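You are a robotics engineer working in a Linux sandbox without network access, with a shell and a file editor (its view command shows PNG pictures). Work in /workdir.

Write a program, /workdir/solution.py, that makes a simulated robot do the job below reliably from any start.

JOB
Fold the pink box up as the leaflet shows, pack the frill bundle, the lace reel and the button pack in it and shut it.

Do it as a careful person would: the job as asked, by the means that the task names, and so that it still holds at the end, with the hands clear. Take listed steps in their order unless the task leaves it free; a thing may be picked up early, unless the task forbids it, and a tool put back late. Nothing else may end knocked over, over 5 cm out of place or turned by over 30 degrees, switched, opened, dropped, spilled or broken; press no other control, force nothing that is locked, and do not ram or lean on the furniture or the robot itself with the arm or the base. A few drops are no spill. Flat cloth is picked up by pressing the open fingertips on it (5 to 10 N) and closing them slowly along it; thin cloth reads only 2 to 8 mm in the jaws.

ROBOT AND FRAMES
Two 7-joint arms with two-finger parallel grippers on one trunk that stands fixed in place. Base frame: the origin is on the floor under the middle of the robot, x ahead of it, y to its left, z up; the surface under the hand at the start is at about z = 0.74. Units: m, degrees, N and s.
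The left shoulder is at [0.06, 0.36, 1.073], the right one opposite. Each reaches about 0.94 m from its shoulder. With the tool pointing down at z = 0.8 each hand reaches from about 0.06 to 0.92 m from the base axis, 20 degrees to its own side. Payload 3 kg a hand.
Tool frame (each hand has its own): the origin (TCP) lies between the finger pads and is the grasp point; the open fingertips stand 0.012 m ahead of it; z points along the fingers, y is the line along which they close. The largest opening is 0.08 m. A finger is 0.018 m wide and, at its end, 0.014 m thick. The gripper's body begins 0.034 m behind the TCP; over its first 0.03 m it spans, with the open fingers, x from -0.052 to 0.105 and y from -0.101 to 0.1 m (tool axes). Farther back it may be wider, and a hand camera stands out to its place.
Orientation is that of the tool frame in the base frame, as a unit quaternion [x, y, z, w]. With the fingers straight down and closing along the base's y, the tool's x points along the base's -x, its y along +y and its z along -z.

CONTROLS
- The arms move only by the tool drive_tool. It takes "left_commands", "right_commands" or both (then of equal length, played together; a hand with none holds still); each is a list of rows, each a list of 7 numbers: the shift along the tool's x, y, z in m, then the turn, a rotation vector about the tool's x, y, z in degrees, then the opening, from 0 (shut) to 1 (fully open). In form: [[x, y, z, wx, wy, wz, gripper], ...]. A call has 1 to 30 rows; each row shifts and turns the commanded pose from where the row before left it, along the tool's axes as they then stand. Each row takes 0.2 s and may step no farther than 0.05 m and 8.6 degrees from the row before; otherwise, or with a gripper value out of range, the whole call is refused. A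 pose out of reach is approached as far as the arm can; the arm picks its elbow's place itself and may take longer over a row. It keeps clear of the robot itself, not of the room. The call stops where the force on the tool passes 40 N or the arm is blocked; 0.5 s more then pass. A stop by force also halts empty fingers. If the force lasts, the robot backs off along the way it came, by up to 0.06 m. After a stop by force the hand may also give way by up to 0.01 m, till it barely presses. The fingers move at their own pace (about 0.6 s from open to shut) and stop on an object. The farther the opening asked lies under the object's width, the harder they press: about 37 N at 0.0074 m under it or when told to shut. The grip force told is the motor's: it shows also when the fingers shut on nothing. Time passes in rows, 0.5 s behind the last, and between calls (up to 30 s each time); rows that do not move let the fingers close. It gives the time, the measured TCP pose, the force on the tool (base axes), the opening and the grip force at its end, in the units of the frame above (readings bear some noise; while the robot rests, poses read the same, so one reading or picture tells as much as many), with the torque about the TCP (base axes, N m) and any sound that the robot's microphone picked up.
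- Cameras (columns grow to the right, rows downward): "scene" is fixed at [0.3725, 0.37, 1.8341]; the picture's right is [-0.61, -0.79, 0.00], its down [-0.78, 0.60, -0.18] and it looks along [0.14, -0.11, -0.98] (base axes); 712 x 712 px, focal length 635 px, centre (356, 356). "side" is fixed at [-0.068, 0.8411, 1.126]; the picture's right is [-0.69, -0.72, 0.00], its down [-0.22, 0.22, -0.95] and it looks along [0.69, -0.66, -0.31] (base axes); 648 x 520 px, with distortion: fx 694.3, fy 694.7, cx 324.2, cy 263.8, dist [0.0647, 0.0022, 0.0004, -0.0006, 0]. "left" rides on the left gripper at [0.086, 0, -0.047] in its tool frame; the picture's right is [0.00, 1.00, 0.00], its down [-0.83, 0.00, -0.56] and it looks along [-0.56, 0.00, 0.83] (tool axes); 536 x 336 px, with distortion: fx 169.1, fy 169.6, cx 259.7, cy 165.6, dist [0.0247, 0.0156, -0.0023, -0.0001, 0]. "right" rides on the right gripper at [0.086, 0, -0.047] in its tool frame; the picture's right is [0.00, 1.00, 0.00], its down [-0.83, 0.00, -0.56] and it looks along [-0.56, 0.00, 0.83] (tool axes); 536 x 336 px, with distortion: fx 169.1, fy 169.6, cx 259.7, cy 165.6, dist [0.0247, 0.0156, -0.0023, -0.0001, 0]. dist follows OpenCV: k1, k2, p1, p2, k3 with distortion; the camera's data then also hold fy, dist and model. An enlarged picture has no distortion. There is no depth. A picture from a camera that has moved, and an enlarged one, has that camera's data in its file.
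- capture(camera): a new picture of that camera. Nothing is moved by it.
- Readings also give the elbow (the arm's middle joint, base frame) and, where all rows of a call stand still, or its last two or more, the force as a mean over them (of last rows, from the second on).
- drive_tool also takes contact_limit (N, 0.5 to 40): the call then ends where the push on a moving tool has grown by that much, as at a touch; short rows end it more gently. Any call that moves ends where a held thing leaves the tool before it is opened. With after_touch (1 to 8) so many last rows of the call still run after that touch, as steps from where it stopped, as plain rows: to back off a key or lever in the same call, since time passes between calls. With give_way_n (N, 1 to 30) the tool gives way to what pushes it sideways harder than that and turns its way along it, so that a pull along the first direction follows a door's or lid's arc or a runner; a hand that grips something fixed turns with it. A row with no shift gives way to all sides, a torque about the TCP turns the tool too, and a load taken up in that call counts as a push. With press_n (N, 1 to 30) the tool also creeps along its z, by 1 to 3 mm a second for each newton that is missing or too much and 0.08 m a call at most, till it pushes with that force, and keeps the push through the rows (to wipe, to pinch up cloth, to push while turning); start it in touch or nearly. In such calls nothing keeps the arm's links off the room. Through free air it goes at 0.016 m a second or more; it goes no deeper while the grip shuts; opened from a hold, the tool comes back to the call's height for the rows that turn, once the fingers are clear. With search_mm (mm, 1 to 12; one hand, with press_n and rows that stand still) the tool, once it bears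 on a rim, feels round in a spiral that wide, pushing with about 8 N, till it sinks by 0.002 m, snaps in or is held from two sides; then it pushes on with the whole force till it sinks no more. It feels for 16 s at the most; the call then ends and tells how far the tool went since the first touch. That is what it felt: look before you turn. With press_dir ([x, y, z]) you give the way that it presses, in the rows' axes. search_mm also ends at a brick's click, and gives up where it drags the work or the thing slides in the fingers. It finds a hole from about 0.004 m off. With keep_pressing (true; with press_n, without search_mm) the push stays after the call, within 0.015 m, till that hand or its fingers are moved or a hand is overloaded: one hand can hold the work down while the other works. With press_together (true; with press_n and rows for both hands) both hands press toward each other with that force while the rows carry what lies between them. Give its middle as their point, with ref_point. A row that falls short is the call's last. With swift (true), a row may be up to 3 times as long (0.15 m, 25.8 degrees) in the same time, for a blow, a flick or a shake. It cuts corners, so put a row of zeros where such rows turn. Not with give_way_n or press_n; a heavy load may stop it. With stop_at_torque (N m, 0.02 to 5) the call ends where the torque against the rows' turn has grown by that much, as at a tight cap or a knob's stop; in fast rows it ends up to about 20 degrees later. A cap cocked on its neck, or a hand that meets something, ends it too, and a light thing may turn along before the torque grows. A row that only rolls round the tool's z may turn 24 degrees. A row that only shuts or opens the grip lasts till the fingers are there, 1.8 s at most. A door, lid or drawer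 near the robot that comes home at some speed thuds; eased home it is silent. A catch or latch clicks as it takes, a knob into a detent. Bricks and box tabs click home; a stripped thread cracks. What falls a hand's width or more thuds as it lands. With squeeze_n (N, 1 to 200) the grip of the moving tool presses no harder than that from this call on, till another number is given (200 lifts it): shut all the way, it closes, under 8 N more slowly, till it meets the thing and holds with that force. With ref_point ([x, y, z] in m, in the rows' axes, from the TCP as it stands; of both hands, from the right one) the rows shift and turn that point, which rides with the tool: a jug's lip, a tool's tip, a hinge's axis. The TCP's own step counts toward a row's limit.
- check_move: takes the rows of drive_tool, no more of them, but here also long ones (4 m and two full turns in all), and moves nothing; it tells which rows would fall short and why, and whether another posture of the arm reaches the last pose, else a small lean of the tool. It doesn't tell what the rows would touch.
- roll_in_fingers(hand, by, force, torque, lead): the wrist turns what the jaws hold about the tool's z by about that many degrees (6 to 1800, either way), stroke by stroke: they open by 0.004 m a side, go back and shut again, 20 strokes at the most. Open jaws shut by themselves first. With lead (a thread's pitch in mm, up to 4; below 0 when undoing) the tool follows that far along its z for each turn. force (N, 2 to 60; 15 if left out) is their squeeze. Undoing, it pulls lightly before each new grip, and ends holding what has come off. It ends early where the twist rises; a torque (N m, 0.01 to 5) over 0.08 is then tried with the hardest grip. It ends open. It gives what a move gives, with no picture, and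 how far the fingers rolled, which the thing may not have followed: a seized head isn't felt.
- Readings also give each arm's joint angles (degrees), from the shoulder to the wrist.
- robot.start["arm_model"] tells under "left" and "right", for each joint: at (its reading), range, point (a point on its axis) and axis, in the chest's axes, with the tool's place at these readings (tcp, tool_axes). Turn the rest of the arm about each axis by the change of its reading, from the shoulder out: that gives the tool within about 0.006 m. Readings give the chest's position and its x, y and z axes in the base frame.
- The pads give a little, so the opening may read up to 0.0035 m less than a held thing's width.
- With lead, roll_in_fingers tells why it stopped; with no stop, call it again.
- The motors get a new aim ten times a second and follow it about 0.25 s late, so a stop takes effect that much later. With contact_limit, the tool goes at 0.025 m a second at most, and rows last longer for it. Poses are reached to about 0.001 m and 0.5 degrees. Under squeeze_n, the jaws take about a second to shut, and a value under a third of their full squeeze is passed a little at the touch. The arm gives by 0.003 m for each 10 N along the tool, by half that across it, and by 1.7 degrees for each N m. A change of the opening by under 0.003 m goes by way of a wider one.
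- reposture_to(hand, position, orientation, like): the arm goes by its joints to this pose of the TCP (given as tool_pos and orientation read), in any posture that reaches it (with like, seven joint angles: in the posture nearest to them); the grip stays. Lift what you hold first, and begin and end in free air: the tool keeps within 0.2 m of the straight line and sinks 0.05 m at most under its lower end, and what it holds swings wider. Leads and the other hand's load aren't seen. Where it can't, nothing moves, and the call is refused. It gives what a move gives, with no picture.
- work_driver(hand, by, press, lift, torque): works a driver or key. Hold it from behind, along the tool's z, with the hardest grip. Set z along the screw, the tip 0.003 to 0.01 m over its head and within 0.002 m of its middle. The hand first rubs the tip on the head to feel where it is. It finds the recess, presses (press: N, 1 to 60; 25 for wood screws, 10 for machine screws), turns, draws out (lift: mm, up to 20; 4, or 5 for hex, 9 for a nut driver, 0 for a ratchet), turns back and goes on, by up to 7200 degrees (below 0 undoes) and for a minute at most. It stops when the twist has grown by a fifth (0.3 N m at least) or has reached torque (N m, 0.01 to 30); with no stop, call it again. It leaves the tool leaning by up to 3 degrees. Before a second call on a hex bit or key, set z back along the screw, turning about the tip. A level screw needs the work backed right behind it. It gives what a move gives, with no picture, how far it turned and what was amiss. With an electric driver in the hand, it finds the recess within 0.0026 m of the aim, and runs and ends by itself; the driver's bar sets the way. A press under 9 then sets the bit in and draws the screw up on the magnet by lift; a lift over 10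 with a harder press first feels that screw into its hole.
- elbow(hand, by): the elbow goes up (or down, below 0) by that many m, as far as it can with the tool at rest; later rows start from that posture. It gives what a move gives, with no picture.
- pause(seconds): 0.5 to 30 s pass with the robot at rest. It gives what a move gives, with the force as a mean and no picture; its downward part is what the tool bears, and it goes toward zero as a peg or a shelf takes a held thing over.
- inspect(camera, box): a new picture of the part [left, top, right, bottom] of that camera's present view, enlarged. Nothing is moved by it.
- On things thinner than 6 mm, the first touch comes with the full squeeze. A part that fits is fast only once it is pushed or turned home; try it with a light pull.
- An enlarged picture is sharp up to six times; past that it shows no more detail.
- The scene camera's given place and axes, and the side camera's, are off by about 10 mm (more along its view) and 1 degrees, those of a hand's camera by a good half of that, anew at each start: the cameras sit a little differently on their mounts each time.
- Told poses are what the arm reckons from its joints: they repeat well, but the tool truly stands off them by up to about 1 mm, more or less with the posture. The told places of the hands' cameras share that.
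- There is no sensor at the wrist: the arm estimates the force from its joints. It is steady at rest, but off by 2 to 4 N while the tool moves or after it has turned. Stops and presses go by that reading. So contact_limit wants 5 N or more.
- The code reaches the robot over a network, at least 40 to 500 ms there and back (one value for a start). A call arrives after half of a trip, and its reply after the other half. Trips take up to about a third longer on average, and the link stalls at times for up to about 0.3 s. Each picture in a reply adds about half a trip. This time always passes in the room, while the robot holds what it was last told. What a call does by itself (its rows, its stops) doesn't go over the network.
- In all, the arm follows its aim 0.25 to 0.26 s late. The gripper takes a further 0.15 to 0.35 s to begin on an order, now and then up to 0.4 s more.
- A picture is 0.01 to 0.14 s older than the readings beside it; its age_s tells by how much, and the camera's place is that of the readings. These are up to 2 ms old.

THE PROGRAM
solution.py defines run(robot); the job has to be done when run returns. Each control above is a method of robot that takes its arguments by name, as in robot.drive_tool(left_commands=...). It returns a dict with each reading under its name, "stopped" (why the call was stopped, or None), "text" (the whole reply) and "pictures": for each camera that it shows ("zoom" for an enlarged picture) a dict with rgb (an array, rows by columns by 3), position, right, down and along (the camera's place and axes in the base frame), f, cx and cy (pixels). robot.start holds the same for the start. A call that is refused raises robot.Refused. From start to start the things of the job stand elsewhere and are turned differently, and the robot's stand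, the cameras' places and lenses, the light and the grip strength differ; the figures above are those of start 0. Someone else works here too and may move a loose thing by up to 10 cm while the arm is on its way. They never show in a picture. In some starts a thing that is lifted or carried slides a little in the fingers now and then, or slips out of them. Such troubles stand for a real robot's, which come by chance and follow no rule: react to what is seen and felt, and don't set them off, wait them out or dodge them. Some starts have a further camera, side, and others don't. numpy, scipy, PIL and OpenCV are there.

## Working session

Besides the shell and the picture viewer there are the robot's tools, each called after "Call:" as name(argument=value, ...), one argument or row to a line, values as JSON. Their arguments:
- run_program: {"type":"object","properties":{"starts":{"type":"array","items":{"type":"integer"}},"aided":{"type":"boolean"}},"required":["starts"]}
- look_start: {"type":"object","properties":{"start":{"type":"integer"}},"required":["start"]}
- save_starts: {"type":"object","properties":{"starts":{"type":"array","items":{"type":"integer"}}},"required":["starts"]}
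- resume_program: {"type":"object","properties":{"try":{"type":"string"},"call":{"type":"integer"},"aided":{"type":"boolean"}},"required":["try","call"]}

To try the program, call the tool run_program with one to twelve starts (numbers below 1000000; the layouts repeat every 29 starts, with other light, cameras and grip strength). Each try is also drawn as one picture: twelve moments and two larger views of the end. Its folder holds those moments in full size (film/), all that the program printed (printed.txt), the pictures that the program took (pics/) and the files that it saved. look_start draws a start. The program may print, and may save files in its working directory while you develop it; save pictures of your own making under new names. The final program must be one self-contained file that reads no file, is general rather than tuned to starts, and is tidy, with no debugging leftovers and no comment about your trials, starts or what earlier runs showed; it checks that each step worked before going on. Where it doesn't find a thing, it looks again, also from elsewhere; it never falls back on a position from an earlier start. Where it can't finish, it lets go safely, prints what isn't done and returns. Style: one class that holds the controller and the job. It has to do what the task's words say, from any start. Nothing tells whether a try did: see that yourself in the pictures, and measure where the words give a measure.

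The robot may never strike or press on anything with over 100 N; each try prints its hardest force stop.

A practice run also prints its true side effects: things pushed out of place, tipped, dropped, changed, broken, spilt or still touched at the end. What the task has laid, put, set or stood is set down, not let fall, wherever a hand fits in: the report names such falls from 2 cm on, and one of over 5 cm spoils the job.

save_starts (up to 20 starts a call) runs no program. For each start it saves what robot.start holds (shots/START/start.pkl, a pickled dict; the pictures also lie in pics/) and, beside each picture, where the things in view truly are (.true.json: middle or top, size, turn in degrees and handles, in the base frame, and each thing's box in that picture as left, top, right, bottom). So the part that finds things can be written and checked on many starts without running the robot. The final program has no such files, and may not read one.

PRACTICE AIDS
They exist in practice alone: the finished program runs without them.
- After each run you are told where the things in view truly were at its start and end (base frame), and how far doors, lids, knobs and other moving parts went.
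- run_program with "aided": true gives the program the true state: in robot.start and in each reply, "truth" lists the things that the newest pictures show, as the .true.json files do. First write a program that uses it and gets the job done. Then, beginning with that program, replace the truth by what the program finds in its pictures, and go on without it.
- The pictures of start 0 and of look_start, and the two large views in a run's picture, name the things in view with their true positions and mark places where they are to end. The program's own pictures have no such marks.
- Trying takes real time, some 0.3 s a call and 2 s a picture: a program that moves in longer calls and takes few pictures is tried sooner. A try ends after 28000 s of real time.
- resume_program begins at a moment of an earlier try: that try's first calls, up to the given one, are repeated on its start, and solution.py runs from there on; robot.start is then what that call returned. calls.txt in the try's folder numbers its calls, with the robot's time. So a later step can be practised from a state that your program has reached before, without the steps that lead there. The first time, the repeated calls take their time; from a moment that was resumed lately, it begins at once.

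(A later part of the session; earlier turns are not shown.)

View /workdir/start0/pics/000_scene.png

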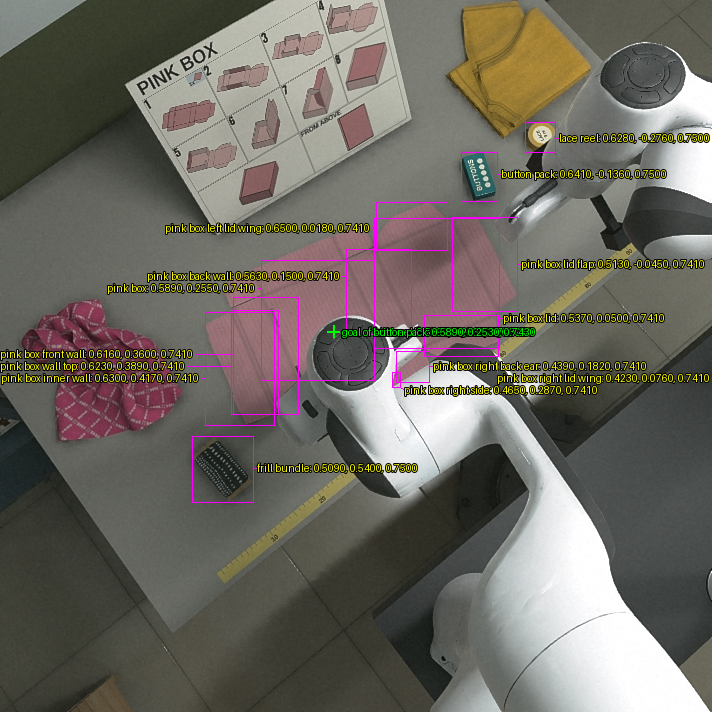

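```bash
cd /workdir && cat w/top.py; cat w/v.py; cat w/mk.sh; python3 - <<'E'
import json
t=json.load(open('shots/12/pics/000_scene.true.json'))
th=t['things'] if isinstance(t,dict) else t
if isinstance(t,dict): print({k:v for k,v in t.items() if k!='things'})
for x in th: print(x)
E
ls runs | tail -5; nproc
```

```text
import pickle, numpy as np, cv2, json
from PIL import Image
ims=[]
for s in range(29):
    m=pickle.load(open(f'shots/{s}/start.pkl','rb'))['pictures']['scene']
    S=0.0035
    y,x=np.meshgrid(np.arange(0.7,-0.7,-S),np.arange(0.95,0.15,-S))
    q=np.stack([x,y,0*x+.741],-1)-m['position']; z=q@m['along']; u=q@m['right']/z*m['f']+m['cx']-.5; v=q@m['down']/z*m['f']+m['cy']-.5
    im=cv2.remap(m['rgb'],u.astype('f4'),v.astype('f4'),cv2.INTER_LINEAR)
    h=cv2.cvtColor(im,cv2.COLOR_RGB2HSV)
    k=((h[...,0]>21)&(h[...,0]<36)&(h[...,1]>70)&(h[...,2]>80)&(x<0.55)&(abs(y)<0.5))
    P=np.c_[x[k],y[k]]; best=None
    rng=np.random.default_rng(0)
    for _ in range(300):
        a,b=P[rng.integers(len(P),size=2)]
        if abs(a[1]-b[1])<0.1: continue
        sl=(b[0]-a[0])/(b[1]-a[1]); i=abs(P[:,0]-a[0]-sl*(P[:,1]-a[1]))<0.008
        if best is None or i.sum()>best.sum(): best=i
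    c=np.polyfit(P[best,1],P[best,0],1)
    T={}
    for cc in ['scene','left','right','side']:
        for t in json.load(open(f'shots/{s}/pics/000_{cc}.true.json'))['things']: T[t['name']]=t
    print(s,'tape x0 %.3f yaw %.0f'%(c[1],-np.degrees(np.arctan(c[0]))),'y',P[best,1].min().round(2),P[best,1].max().round(2),'box',T['pink box']['centre'][:2],T['pink box']['yaw'])
    for xx in (0.3,0.5,0.7): cv2.line(im,(0,int((0.95-xx)/S)),(12,int((0.95-xx)/S)),(255,255,0),1)
    cv2.line(im,(200,220),(200,229),(255,255,0),1)
    cv2.putText(im,str(s),(5,20),0,.7,(255,255,0),2); ims.append(im)
ims.append(ims[0]*0)
Image.fromarray(np.vstack([np.hstack(ims[r*5:r*5+5]) for r in range(6)])).save('w/v.png')
import sys,glob,os
from PIL import Image,ImageDraw
a=sys.argv[1:]+[None]*5
run=sorted(glob.glob('/workdir/runs/*'))[-1] if a[0] in (None,'-') else glob.glob('/workdir/runs/%s*'%a[0])[0]
cols=int(a[1] or 2); W=int(a[2] or 500)
fs=sorted(glob.glob(run+'/pics/*.png'))
if not os.environ.get('ALL'): fs=[f for f in fs if 'zoom' in f]
fs=fs[int(a[3] or 0):int(a[4]) if a[4] else None]
ims=[Image.open(f).convert('RGB') for f in fs]; ims=[i.resize((W,i.height*W//i.width)) for i in ims]
rows=[ims[i:i+cols] for i in range(0,len(ims),cols)]
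M=Image.new('RGB',(W*min(cols,len(ims)),sum(max(i.height for i in r) for r in rows))); y=0;k=0
for r in rows:
    for j,i in enumerate(r):
        M.paste(i,(j*W,y)); ImageDraw.Draw(M).text((j*W+3,y+2),os.path.basename(fs[k])[:-4],fill=(255,255,0)); k+=1
    y+=max(i.height for i in r)
M.save('/workdir/w/v.png'); print(run,len(fs))
#!/bin/sh
cd /workdir; cat w/lib2.py "$@" > solution.py; python3 -m py_compile solution.py
{'time_s': 0.0}
{'name': 'pink box', 'centre': [0.527, 0.117, 0.741], 'size': [0.203, 0.163, 0.003], 'yaw': -179.0, 'tilt': 0, 'foot_top_z': [0.74, 0.743], 'box': [213, 244, 334, 384]}
{'name': 'frill bundle', 'centre': [0.369, 0.333, 0.75], 'size': [0.1, 0.052, 0.02], 'yaw': -104.0, 'tilt': 0, 'foot_top_z': [0.74, 0.76], 'box': [97, 409, 171, 451]}
{'name': 'pink box inside', 'top': [0.527, 0.115, 0.743], 'size': [0.176, 0.126], 'yaw': -179.0}
{'name': 'lace reel', 'centre': [0.513, -0.315, 0.75], 'size': [0.052, 0.052, 0.02], 'yaw': 19.0, 'tilt': 0, 'foot_top_z': [0.74, 0.76], 'box': [533, 266, 571, 302]}
{'name': 'button pack', 'centre': [0.411, -0.267, 0.75], 'size': [0.08, 0.04, 0.02], 'yaw': -13.0, 'tilt': 0, 'foot_top_z': [0.74, 0.76], 'box': [519, 323, 550, 380]}
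{'name': 'pink box lid flap', 'centre': [0.533, -0.193, 0.741], 'handles': [[0.533, -0.208, 0.741]], 'moves': 'turns', 'axis': [-1.0, -0.02, 0.0], 'pivot': [0.533, -0.171, 0.741], 'now': 0.0, 'shut_open': [90.0, 0.0], 'box': [446, 232, 496, 342]}
{'name': 'pink box inner wall', 'centre': [0.524, 0.284, 0.741], 'handles': [[0.523, 0.303, 0.741]], 'moves': 'turns', 'axis': [1.0, 0.02, 0.0], 'pivot': [0.524, 0.258, 0.741], 'now': -0.0, 'shut_open': [90.0, 0.0], 'box': [146, 265, 186, 390]}
{'name': 'pink box wall top', 'centre': [0.524, 0.255, 0.741], 'moves': 'turns', 'axis': [1.0, 0.02, 0.0], 'pivot': [0.524, 0.252, 0.741], 'now': -0.0, 'shut_open': [90.0, 0.0], 'box': [175, 265, 190, 387]}
{'name': 'pink box front wall', 'centre': [0.525, 0.225, 0.741], 'moves': 'turns', 'axis': [1.0, 0.02, 0.0], 'pivot': [0.525, 0.199, 0.741], 'now': -0.0, 'shut_open': [90.0, 0.0], 'box': [179, 258, 226, 389]}
{'name': 'pink box lid', 'centre': [0.531, -0.094, 0.741], 'moves': 'turns', 'axis': [-1.0, -0.02, 0.0], 'pivot': [0.53, -0.018, 0.741], 'now': 0.0, 'shut_open': [90.0, 0.0], 'box': [350, 228, 469, 360]}
{'name': 'pink box left lid wing', 'centre': [0.649, -0.095, 0.741], 'handles': [[0.665, -0.107, 0.741]], 'moves': 'turns', 'axis': [0.02, -1.0, 0.0], 'pivot': [0.628, -0.092, 0.741], 'now': 0.0, 'shut_open': [90.0, 0.0], 'box': [354, 205, 441, 241]}
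{'name': 'pink box right front ear', 'centre': [0.397, 0.222, 0.741], 'handles': [[0.401, 0.245, 0.741]], 'moves': 'turns', 'axis': [1.0, 0.02, 0.0], 'pivot': [0.397, 0.193, 0.741], 'now': -0.0, 'shut_open': [90.0, 0.0], 'box': [188, 385, 231, 420]}
{'name': 'pink box left front ear', 'centre': [0.653, 0.227, 0.741], 'handles': [[0.642, 0.249, 0.741]], 'moves': 'turns', 'axis': [1.0, 0.02, 0.0], 'pivot': [0.654, 0.198, 0.741], 'now': -0.0, 'shut_open': [90.0, 0.0], 'box': [176, 229, 215, 262]}
{'name': 'pink box right lid wing', 'centre': [0.414, -0.1, 0.741], 'handles': [[0.397, -0.113, 0.741]], 'moves': 'turns', 'axis': [-0.02, 1.0, 0.0], 'pivot': [0.434, -0.096, 0.741], 'now': 0.0, 'shut_open': [90.0, 0.0], 'box': [373, 346, 465, 383]}
{'name': 'pink box back wall', 'centre': [0.529, 0.009, 0.741], 'moves': 'turns', 'axis': [-1.0, -0.02, 0.0], 'pivot': [0.529, 0.035, 0.741], 'now': -0.0, 'shut_open': [90.0, 0.0], 'box': [316, 239, 370, 368]}
{'name': 'pink box left back ear', 'centre': [0.657, 0.012, 0.741], 'handles': [[0.647, -0.011, 0.741]], 'moves': 'turns', 'axis': [-1.0, -0.02, 0.0], 'pivot': [0.657, 0.041, 0.741], 'now': 0.0, 'shut_open': [90.0, 0.0], 'box': [310, 212, 352, 243]}
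027_start12
028_start12
029_start12
030_start12
031_start12
2
```

```bash
cd /workdir && python3 w/top.py >/dev/null && cat runs/031_start12/calls.txt | tail -8 && ls runs/031_start12/pics | head -20; ls -la --time-style=full-iso runs/ | tail -8
```

```text
180 406.5 s drive_tool
181 408.7 s drive_tool
182 410.4 s drive_tool
183 419.3 s pause
184 422.4 s drive_tool
185 424.8 s drive_tool
186 425.2 s inspect
187 456.2 s pause
201_scene.json
201_scene.png
202_zoom.json
202_zoom.png
205_side.json
205_side.png
206_zoom.json
206_zoom.png
209_zoom.json
209_zoom.png
215_zoom.json
215_zoom.png
218_zoom.json
218_zoom.png
220_zoom.json
220_zoom.png
229_zoom.json
229_zoom.png
drwxr-xr-x  4 agent agent 4096 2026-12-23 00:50:14.082428391 +0000 024_start12
drwxr-xr-x  4 agent agent 4096 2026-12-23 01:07:44.422472693 +0000 025_start12
drwxr-xr-x  4 agent agent 4096 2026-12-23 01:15:16.518491761 +0000 026_start12
drwxr-xr-x  4 agent agent 4096 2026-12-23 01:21:33.050507643 +0000 027_start12
drwxr-xr-x  4 agent agent 4096 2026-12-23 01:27:02.946521557 +0000 028_start12
drwxr-xr-x  4 agent agent 4096 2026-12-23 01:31:00.558531579 +0000 029_start12
drwxr-xr-x  4 agent agent 4096 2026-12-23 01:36:02.826544328 +0000 030_start12
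drwxr-xr-x  4 agent agent 4096 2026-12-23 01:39:14.894552430 +0000 031_start12
```

View /workdir/w/v.png

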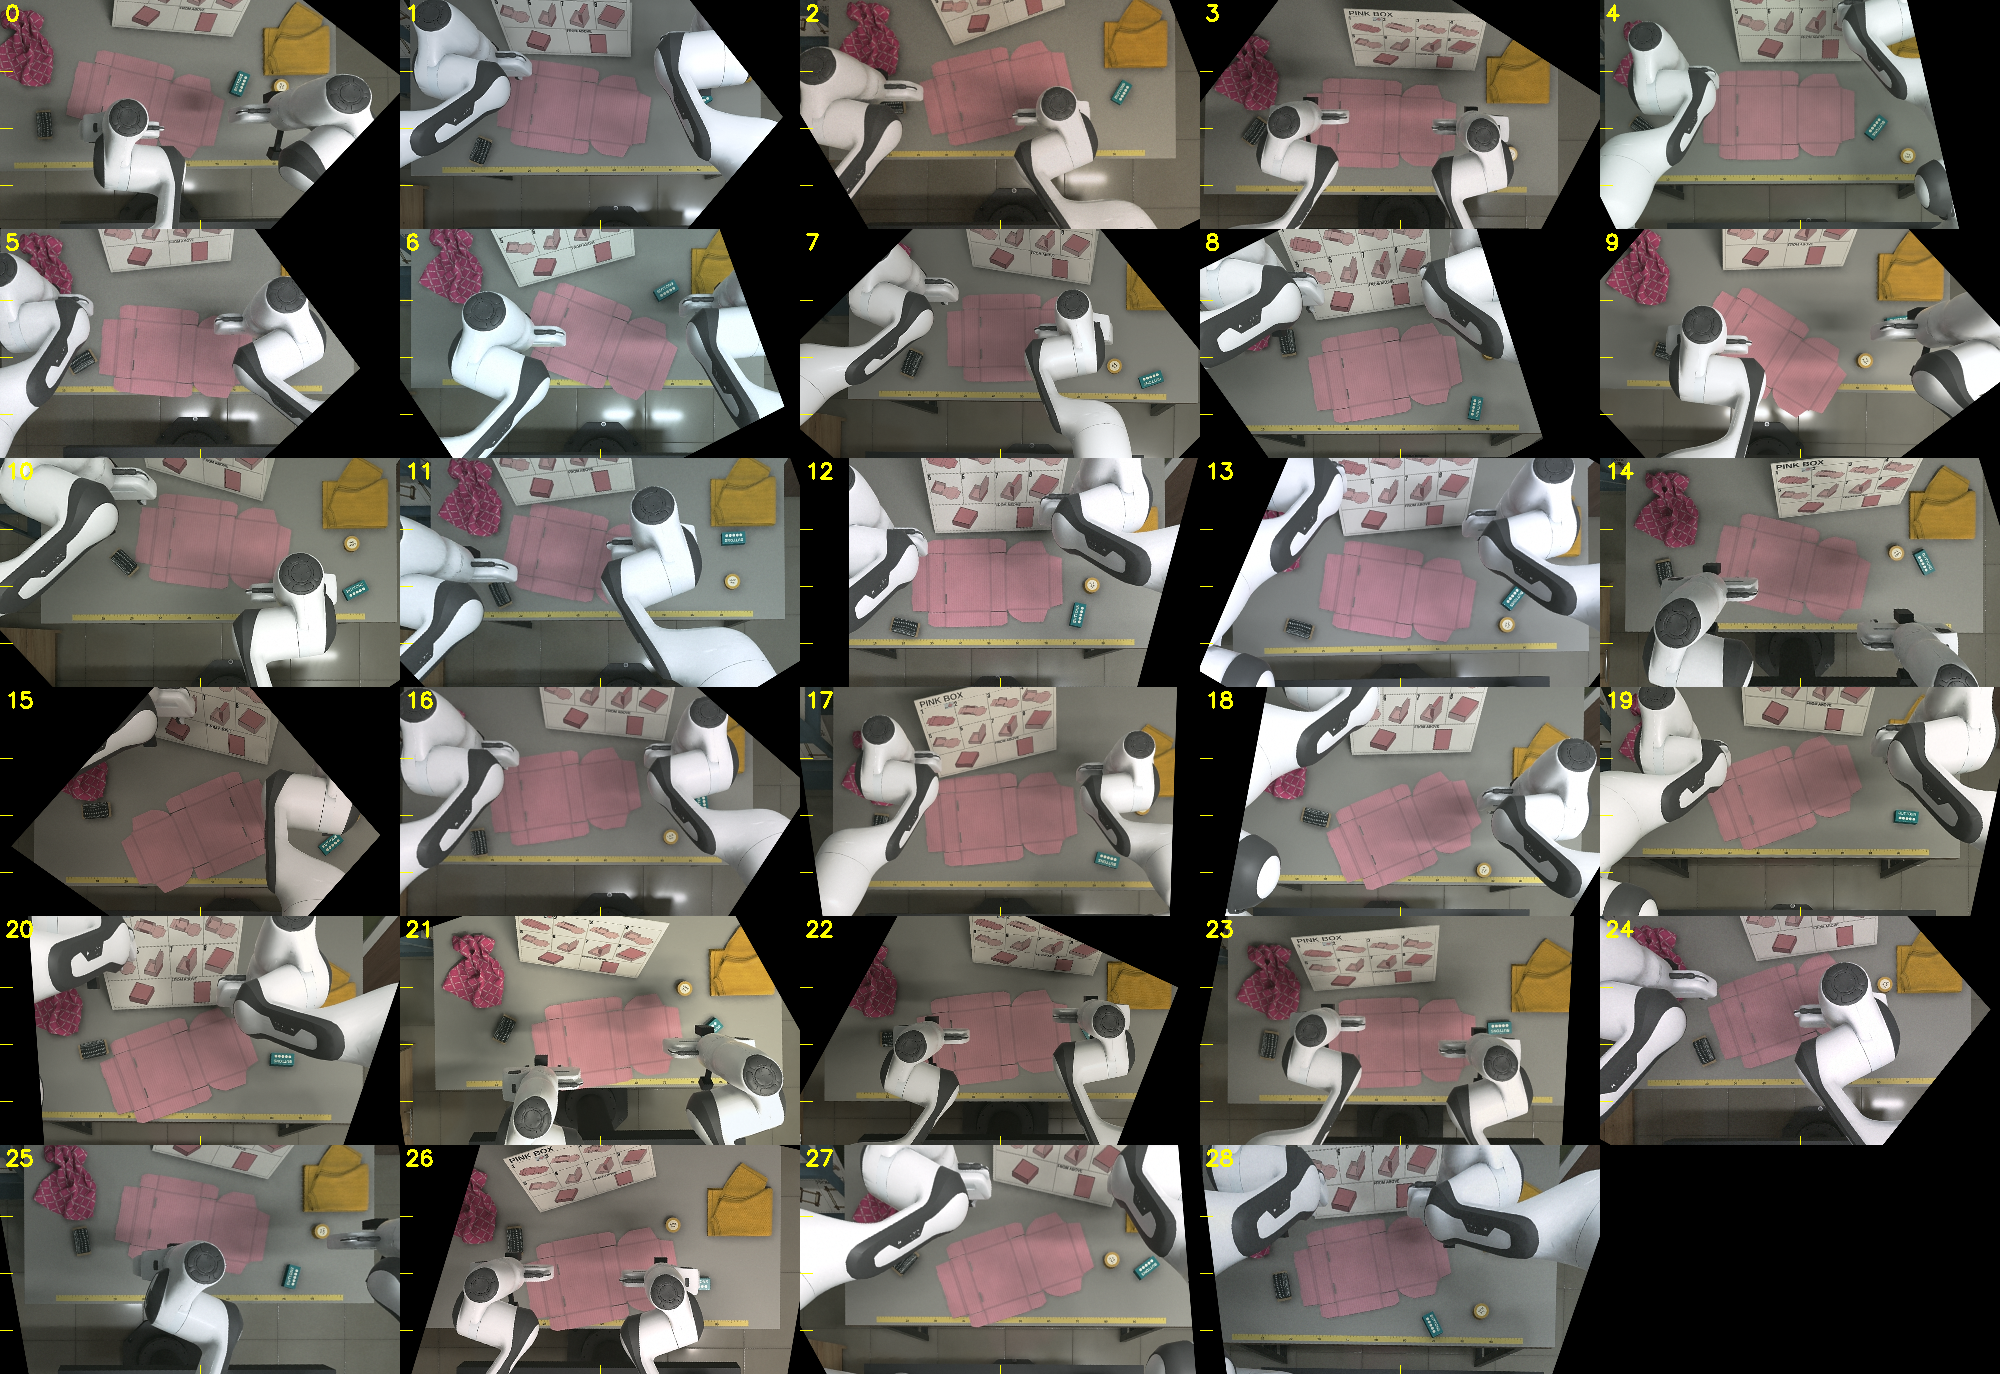

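```bash
cd /workdir && python3 - <<'E'
import pickle,numpy as np,json
np.set_printoptions(precision=2,suppress=True,linewidth=200)
for s in range(29):
    st=pickle.load(open(f'shots/{s}/start.pkl','rb'));m=st['pictures']['scene']
    sd=st['pictures'].get('side')
    print(s,np.array(m['position']),np.array(m['along']),round(m['f']),'side',None if sd is None else np.array(sd['position']),np.array(st['left_tool_pos']),np.array(st['right_tool_pos']))
print(st.keys()); print(st['arm_model']['left']); print(st['text'][:1500])
E
```

```text
0 [0.37 0.37 1.83] [ 0.14 -0.11 -0.98] 635 side [-0.07  0.84  1.13] [0.45 0.31 0.99] [ 0.48 -0.06  1.03]
1 [ 0.25 -0.15  1.83] [ 0.22  0.26 -0.94] 631 side [ 0.26 -0.91  1.09] [0.6  0.23 0.98] [ 0.6  -0.3   1.07]
2 [ 0.4  -0.12  1.86] [ 0.13  0.06 -0.99] 620 side [ 0.24 -1.26  1.25] [0.56 0.25 1.06] [ 0.51 -0.17  0.98]
3 [ 0.67 -0.1   2.21] [-0.17  0.11 -0.98] 864 side [ 0.16 -1.17  1.31] [0.59 0.2  1.02] [ 0.57 -0.22  1.06]
4 [ 0.07 -0.01  2.16] [ 0.27  0.1  -0.96] 871 side [ 0.04 -0.65  1.27] [0.51 0.33 1.04] [ 0.66 -0.18  1.06]
5 [0.35 0.07 1.79] [ 0.14  0.13 -0.98] 636 side [0.12 0.85 1.08] [0.57 0.4  0.98] [ 0.52 -0.11  0.99]
6 [ 0.36 -0.03  1.83] [ 0.2   0.1  -0.98] 658 side [ 0.22 -0.83  1.13] [0.51 0.17 1.04] [ 0.58 -0.31  1.03]
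7 [ 0.15 -0.28  2.18] [ 0.16  0.15 -0.98] 886 side [0.16 0.74 1.3 ] [0.57 0.15 1.07] [ 0.47 -0.26  1.04]
8 [ 0.09 -0.1   1.75] [ 0.31  0.16 -0.94] 793 side [0.04 0.8  1.25] [0.53 0.25 1.02] [ 0.55 -0.18  1.03]
9 [0.38 0.29 1.8 ] [ 0.13 -0.14 -0.98] 645 side [0.26 0.9  1.17] [0.5  0.31 1.  ] [ 0.53 -0.18  1.05]
10 [ 0.32 -0.25  1.82] [ 0.21  0.14 -0.97] 540 side [0.42 0.77 1.19] [0.67 0.11 1.08] [ 0.44 -0.3   1.04]
11 [ 0.28 -0.19  1.8 ] [ 0.27  0.17 -0.95] 522 side [ 0.21 -0.85  1.25] [0.46 0.24 1.06] [ 0.52 -0.18  1.03]
12 [0.17 0.03 1.75] [ 0.25 -0.03 -0.97] 692 side [0.05 0.78 1.13] [0.5  0.29 1.  ] [ 0.59 -0.18  0.99]
13 [0.2  0.06 1.81] [ 0.2  -0.12 -0.97] 615 side [ 0.17 -1.18  1.28] [0.64 0.26 1.03] [ 0.55 -0.23  0.99]
14 [0.78 0.05 1.84] [-0.27 -0.03 -0.96] 531 side [ 0.05 -0.72  1.26] [0.6  0.22 1.07] [ 0.49 -0.21  1.06]
15 [ 0.19 -0.32  1.82] [ 0.2   0.22 -0.95] 914 side [0.47 0.86 1.1 ] [0.67 0.01 1.02] [ 0.46 -0.41  1.03]
16 [ 0.29 -0.06  1.85] [ 0.12  0.18 -0.98] 561 side [0.09 0.9  1.13] [0.59 0.29 1.04] [ 0.61 -0.22  0.99]
17 [0.21 0.02 2.22] [ 0.2   0.01 -0.98] 840 side [ 0.49 -0.97  1.06] [0.57 0.27 1.05] [ 0.56 -0.3   0.98]
18 [0.14 0.06 1.78] [ 0.3  -0.11 -0.95] 627 side [0.22 0.72 1.26] [0.66 0.15 1.02] [ 0.43 -0.3   0.99]
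19 [0.12 0.05 1.83] [ 0.39  0.01 -0.92] 552 side [-0.02  0.89  1.1 ] [0.55 0.29 0.97] [ 0.53 -0.25  1.07]
20 [0.08 0.05 1.73] [ 0.37 -0.05 -0.93] 650 side [ 0.16 -0.76  1.17] [0.62 0.27 0.98] [ 0.51 -0.13  0.99]
21 [0.75 0.14 1.77] [-0.27 -0.09 -0.96] 550 side [0.23 0.79 1.22] [0.49 0.21 0.98] [ 0.57 -0.21  0.98]
22 [ 0.68 -0.07  2.16] [-0.16  0.07 -0.98] 978 side [0.06 0.77 1.07] [0.56 0.17 0.98] [ 0.62 -0.26  1.02]
23 [0.69 0.03 2.16] [-0.16  0.02 -0.99] 799 side [ 0.2  -1.1   1.31] [0.61 0.21 0.98] [ 0.55 -0.19  1.05]
24 [ 0.36 -0.13  1.75] [ 0.18  0.23 -0.96] 597 side [-0.05  1.08  1.16] [0.57 0.25 1.07] [ 0.51 -0.13  1.04]
25 [0.5  0.32 1.81] [ 0.04 -0.24 -0.97] 584 side [0.57 1.25 1.3 ] [0.53 0.16 1.03] [ 0.58 -0.32  1.03]
26 [ 0.68 -0.13  2.17] [-0.14  0.03 -0.99] 828 side [ 0.33 -0.92  1.13] [0.54 0.19 1.04] [ 0.53 -0.19  1.05]
27 [ 0.12 -0.09  1.8 ] [ 0.34  0.1  -0.94] 580 side [ 0.03 -0.86  1.21] [0.54 0.1  1.07] [ 0.57 -0.37  1.05]
28 [0.03 0.07 1.74] [ 0.39 -0.04 -0.92] 610 side [0.05 0.86 1.21] [0.51 0.29 1.03] [ 0.52 -0.09  0.99]
dict_keys(['stopped', 'text', 't', 'left_tool_pos', 'left_orientation', 'left_contact_force', 'left_wrist_torque', 'left_finger_gap', 'left_finger_force', 'left_joint angles', 'left_elbow', 'right_tool_pos', 'right_orientation', 'right_contact_force', 'right_wrist_torque', 'right_finger_gap', 'right_finger_force', 'right_joint angles', 'right_elbow', 'chest position', 'chest axes', 'pictures', 'arm_model'])
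{'at': [3.64, -12.75, 4.51, 138.49, 1.25, 54.23, 7.28], 'range': [[-164.0, 164.0], [-99.0, 99.0], [-164.0, 164.0], [6.0, 174.0], [-164.0, 164.0], [-33.0, 179.0], [-209.0, 119.0]], 'point': [[0.06, 0.36, 0.0], [0.06, 0.36, 0.0], [-0.0096, 0.3644, 0.3082], [0.07, 0.3529, 0.3264], [0.4267, 0.3053, 0.1688], [0.4267, 0.3053, 0.1688], [0.5139, 0.2941, 0.0618]], 'axis': [[0.0, 0.0, -1.0], [0.0634, 0.998, 0.0], [0.2203, -0.014, -0.9753], [0.1397, 0.99, 0.0173], [-0.8048, 0.1033, 0.5845], [0.1271, 0.9919, -0.0004], [0.0, 0.0004, 1.0]], 'slides': [False, False, False, False, False, False, False], 'tcp': [0.5139, 0.294, -0.0382], 'tool_axes': [[-1.0, 0.0004, 0.0], [0.0004, 1.0, -0.0004], [0.0, -0.0004, -1.0]]}
t: 0.0
left_tool_pos: [0.5138, 0.2943, 1.0347]
left_orientation: [0.0, 1.0, 0.0, 0.0]
left_contact_force: [0.0, 0.0, 0.0]
left_wrist_torque: [0.0, 0.0, 0.0]
left_finger_gap: 0.08
left_finger_force: 0.0
left_joint angles: [3.6, -12.8, 4.5, 138.5, 1.3, 54.2, 7.3]
left_elbow: [0.0702, 0.3529, 1.399]
right_tool_pos: [0.5179, -0.0909, 0.9931]
right_orientation: [0.0, 1.0, 0.0, 0.0]
right_contact_force: [0.0, 0.0, 0.0]
right_wrist_torque: [0.0, 0.0, 0.0]
right_finger_gap: 0.08
right_finger_force: 0.1
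right_joint angles: [25.7, 2.5, 4.8, 127.7, -0.3, 49.8, 30.6]
right_elbow: [0.144, -0.3118, 1.3851]
chest position: [0.0, -0.0, 1.0731]
chest axes: [[1.0, 0.0004, 0.0], [-0.0004, 1.0, 0.0], [0.0, 0.0, 1.0]]
```

```bash
cd /workdir && python3 - <<'E'
import pickle,numpy as np
from PIL import Image
ims=[]
for s in (0,3,11,12,20,26):
    st=pickle.load(open(f'shots/{s}/start.pkl','rb'))
    ims.append(np.array(Image.fromarray(st['pictures']['side']['rgb']).resize((540,433))))
Image.fromarray(np.vstack([np.hstack(ims[:3]),np.hstack(ims[3:])])).save('w/v.png')
E
```

```text
(no output)
```

View /workdir/w/v.png

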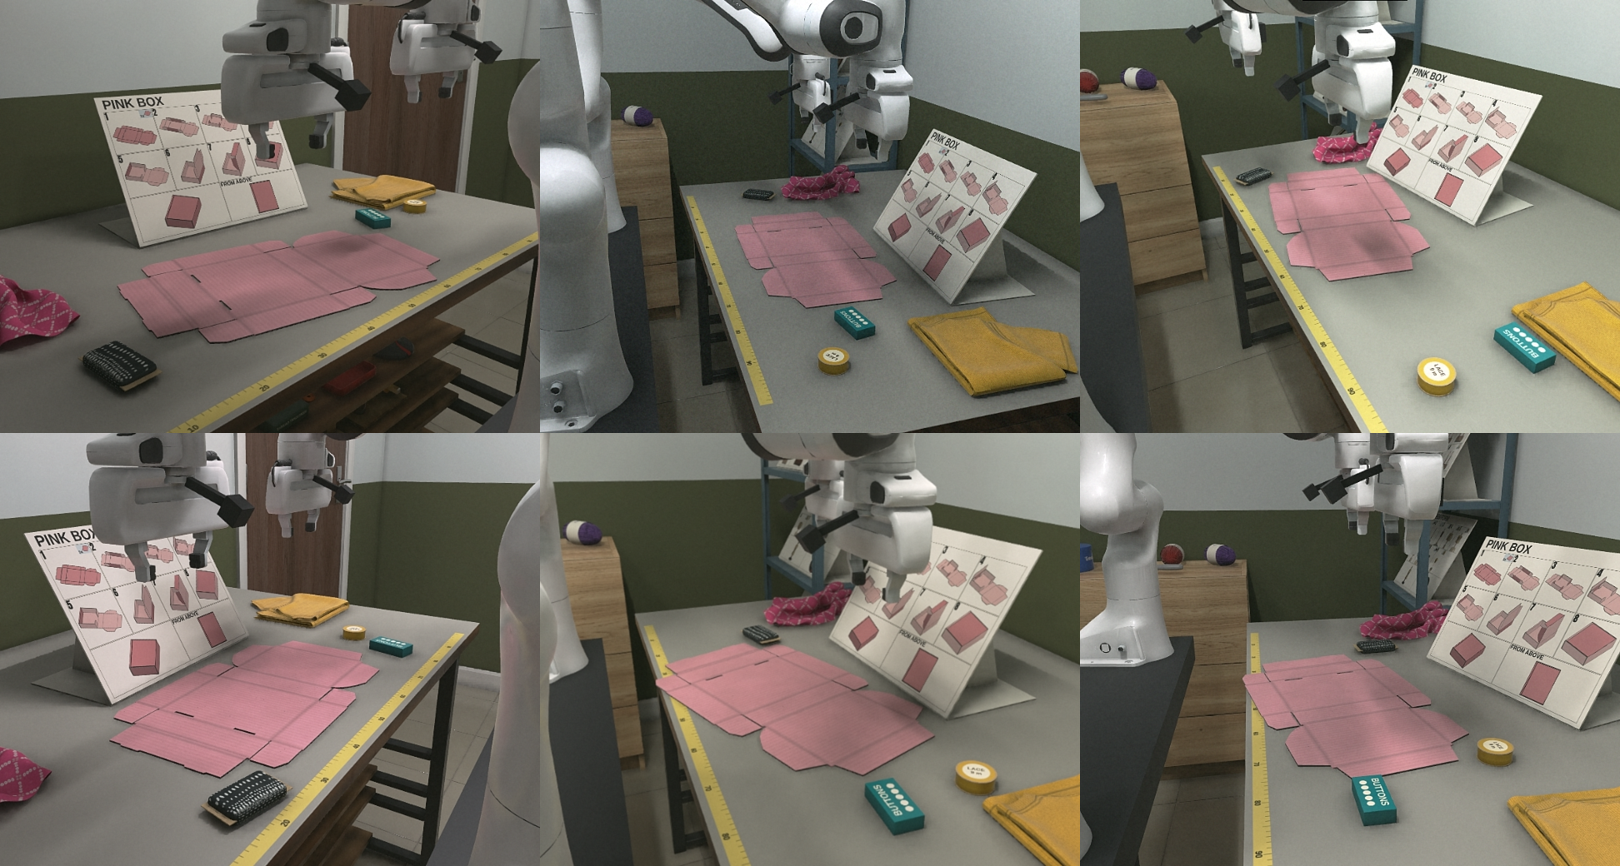

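```bash
mkdir -p /workdir/f && cd /workdir
cat > f/a_head.py <<'E'
"""Folds the pink mailer box, packs frill bundle, lace reel and button pack in it and shuts it.

Lengths are in mm and angles in degrees. Poses of the fingertips are given in the box frame: its
origin lies on the table under the middle of the box's base, X points toward the robot, Y toward
the lid and Z up. The arm at the front wall's end is FRONT, the one at the lid's end is LID.
"""
import cv2
import numpy as np
from scipy import ndimage
from scipy.spatial.transform import Rotation

EX, EY, EZ = np.eye(3)
TABLE = 740.0
FRONT, LID = -1, 1
FAR, NEAR = -1, 1
HANDS = ('left', 'right')
TIP = 12.0
FINGER = 14.0
HALF_PAD = 9.0
HALF_CARD = 1.33


def sin(angle):
    return np.sin(np.radians(angle))


def cos(angle):
    return np.cos(np.radians(angle))


def vec(*values):
    return np.array(values, float)


def turn(rotation_vector):
    return Rotation.from_rotvec(rotation_vector, degrees=True).as_matrix()


def turn_between(first, second):
    return Rotation.from_matrix(first.T @ second).as_rotvec(degrees=True)


def wrap(angle, period=360.0):
    return (angle + period / 2) % period - period / 2

E
cat > f/b_motion.py <<'E'

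class BoxPacker:
    def __init__(self, robot):
        self.robot = robot
        self.reading = robot.start
        self.hand = {FRONT: 'left', LID: 'right'}
        self.aim = {hand: self.measured(hand) for hand in HANDS}
        self.opening = {hand: self.reading[hand + '_finger_gap'] * 1000 for hand in HANDS}
        self.clicks = 0
        self.set_frame((470, 0, 180))

    # ---------------------------------------------------------------- frames and poses

    def set_frame(self, place):
        """Puts the box frame at (x, y, yaw); it is mirrored if the lid lies to the robot's left."""
        self.place = vec(*place)
        self.origin = vec(place[0], place[1], TABLE)
        self.axes = turn(EZ * place[2]) @ np.diag([1 if self.hand[LID] == 'right' else -1, 1, 1])

    def pose(self, tip, along=-EZ, camera=EX, gap=None):
        """The pose with the fingertips at tip, pointing along, the hand camera on the given side."""
        z = self.axes @ along / np.linalg.norm(along)
        x = self.axes @ camera
        x = x - z * (x @ z)
        x /= np.linalg.norm(x)
        return self.origin + self.axes @ vec(*tip) - TIP * z, np.column_stack([x, np.cross(z, x), z]), gap

    def shifted(self, arm, by=(0, 0, 0), gap=None):
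        position, axes = self.aim[self.hand[arm]]
        return position + self.axes @ vec(*by), axes, gap

    def pitched(self, pose, angle, pivot):
        """A pose turned about the line along X through pivot."""
        spin = self.axes @ turn(EX * angle) @ self.axes.T
        centre = self.origin + self.axes @ vec(*pivot)
        return centre + spin @ (pose[0] - centre), spin @ pose[1], pose[2]

    def measured(self, hand):
        return (vec(*self.reading[hand + '_tool_pos']) * 1000,
                Rotation.from_quat(self.reading[hand + '_orientation']).as_matrix())

    def tip(self, arm):
        position, axes = self.measured(self.hand[arm])
        return self.axes.T @ (position + TIP * axes[:, 2] - self.origin)

    def gap(self, arm):
        return self.reading[self.hand[arm] + '_finger_gap'] * 1000

    def force(self, arm):
        return self.axes.T @ vec(*self.reading[self.hand[arm] + '_contact_force'])

    # ---------------------------------------------------------------- motion

    def interpolate(self, hand, path, step, swing):
        (position, axes), gap, poses = self.aim[hand], self.opening[hand], []
        for target, target_axes, new_gap in path:
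            gap = gap if new_gap is None else new_gap
            spin = turn_between(axes, target_axes)
            count = int(np.ceil(max(np.linalg.norm(target - position) / step, np.linalg.norm(spin) / swing, 0.5) - 1e-6))
            poses += [(position + (target - position) * part, axes @ turn(spin * part), gap)
                      for part in np.arange(1, count + 1) / count]
            position, axes = target, target_axes
        return poses

    def move_both(self, front, lid, step=45, swing=8, still=0, **options):
        """Plays the two arms' paths together; raises RuntimeError if they are not gone to their ends."""
        paths = {self.hand[arm]: self.interpolate(self.hand[arm], path, step, swing)
                 for arm, path in ((FRONT, front), (LID, lid)) if path}
        length = max(map(len, paths.values())) + still
        for first in range(0, length, 30):
            commands = {}
            for hand, poses in paths.items():
                rows = commands[hand + '_commands'] = []
                for index in range(first, min(first + 30, length)):
                    (position, axes), (target, target_axes, gap) = self.aim[hand], poses[min(index, len(poses) - 1)]
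                    rows.append([*map(float, axes.T @ (target - position) / 1000),
                                 *map(float, turn_between(axes, target_axes)), float(np.clip(gap / 80, 0, 1))])
                    self.aim[hand], self.opening[hand] = (target, target_axes), gap
            self.reading = self.robot.drive_tool(**commands, **options)
            self.clicks += self.reading['text'].count('click')
            stopped, short = self.reading['stopped'], 'short' in self.reading['text']
            for hand in HANDS:
                if stopped or hand in paths and (short or self.strayed(hand)):
                    self.aim[hand] = self.measured(hand)
            if stopped and 'contact_limit' in options:
                return
            if stopped or short:
                raise RuntimeError(stopped or 'a pose is out of reach')

    def move(self, arm, *path, **options):
        self.move_both(*((path, ()) if arm == FRONT else ((), path)), **options)

    def strayed(self, hand):
        """True if a hand that nothing pushes is not where it was sent."""
        (position, axes), (target, target_axes) = self.measured(hand), self.aim[hand]
        free = np.linalg.norm(self.reading[hand + '_contact_force']) < 5
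        return free and (np.linalg.norm(position - target) > 4 or np.linalg.norm(turn_between(axes, target_axes)) > 2)

    def wait(self, seconds):
        self.reading = self.robot.pause(seconds=seconds)
        self.clicks += self.reading['text'].count('click')
E
cat > f/p1.py <<'E'

import pickle
def run(robot):
    b=BoxPacker(robot); log=[]
    def snap(cam,tag):
        r=robot.capture(camera=cam); p=dict(r['pictures'][cam]); p.pop('rgb')
        log.append(dict(tag=tag,cam=cam,pic=p,truth=r.get('truth'),reading={k:v for k,v in b.reading.items() if k not in('pictures','truth','arm_model')}))
        t=r['truth']; return {x['name']:x for x in (t['things'] if isinstance(t,dict) else t)}
    try:
        b.move_both(*[[b.pose((40,a*420,270)),b.pose((200,a*580,270))] for a in (FRONT,LID)])
        print(b.reading['left_joint angles'],b.reading['right_joint angles'])
        T=snap('scene','survey'); c=T['pink box']
        if cos(c['yaw'])>0: b.hand={FRONT:'right',LID:'left'}
        b.move_both(*[[b.pose((40,(-1 if b.hand[a]=='left' else 1)*400,270)) if b.hand[FRONT]=='left' else None] for a in (FRONT,LID)]) if b.hand[FRONT]=='left' else None
        b.set_frame((c['centre'][0]*1000,c['centre'][1]*1000,c['yaw']))
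        b.move_both(*[[b.pose((70,70+a*190,230))] for a in (FRONT,LID)])
        snap('left','A'); snap('right','A')
        b.move_both(*[[b.pose((20,70+a*210,200),camera=a*EY)] for a in (FRONT,LID)])
        snap('left','B'); snap('right','B')
        print(b.reading['left_joint angles'],b.reading['right_joint angles'])
    except RuntimeError as e: print('ERR',e,b.reading['text'][-300:])
    pickle.dump(log,open('log.pkl','wb'))
E
cat f/a_head.py f/b_motion.py f/p1.py > solution.py
```

```text
(no output)
```

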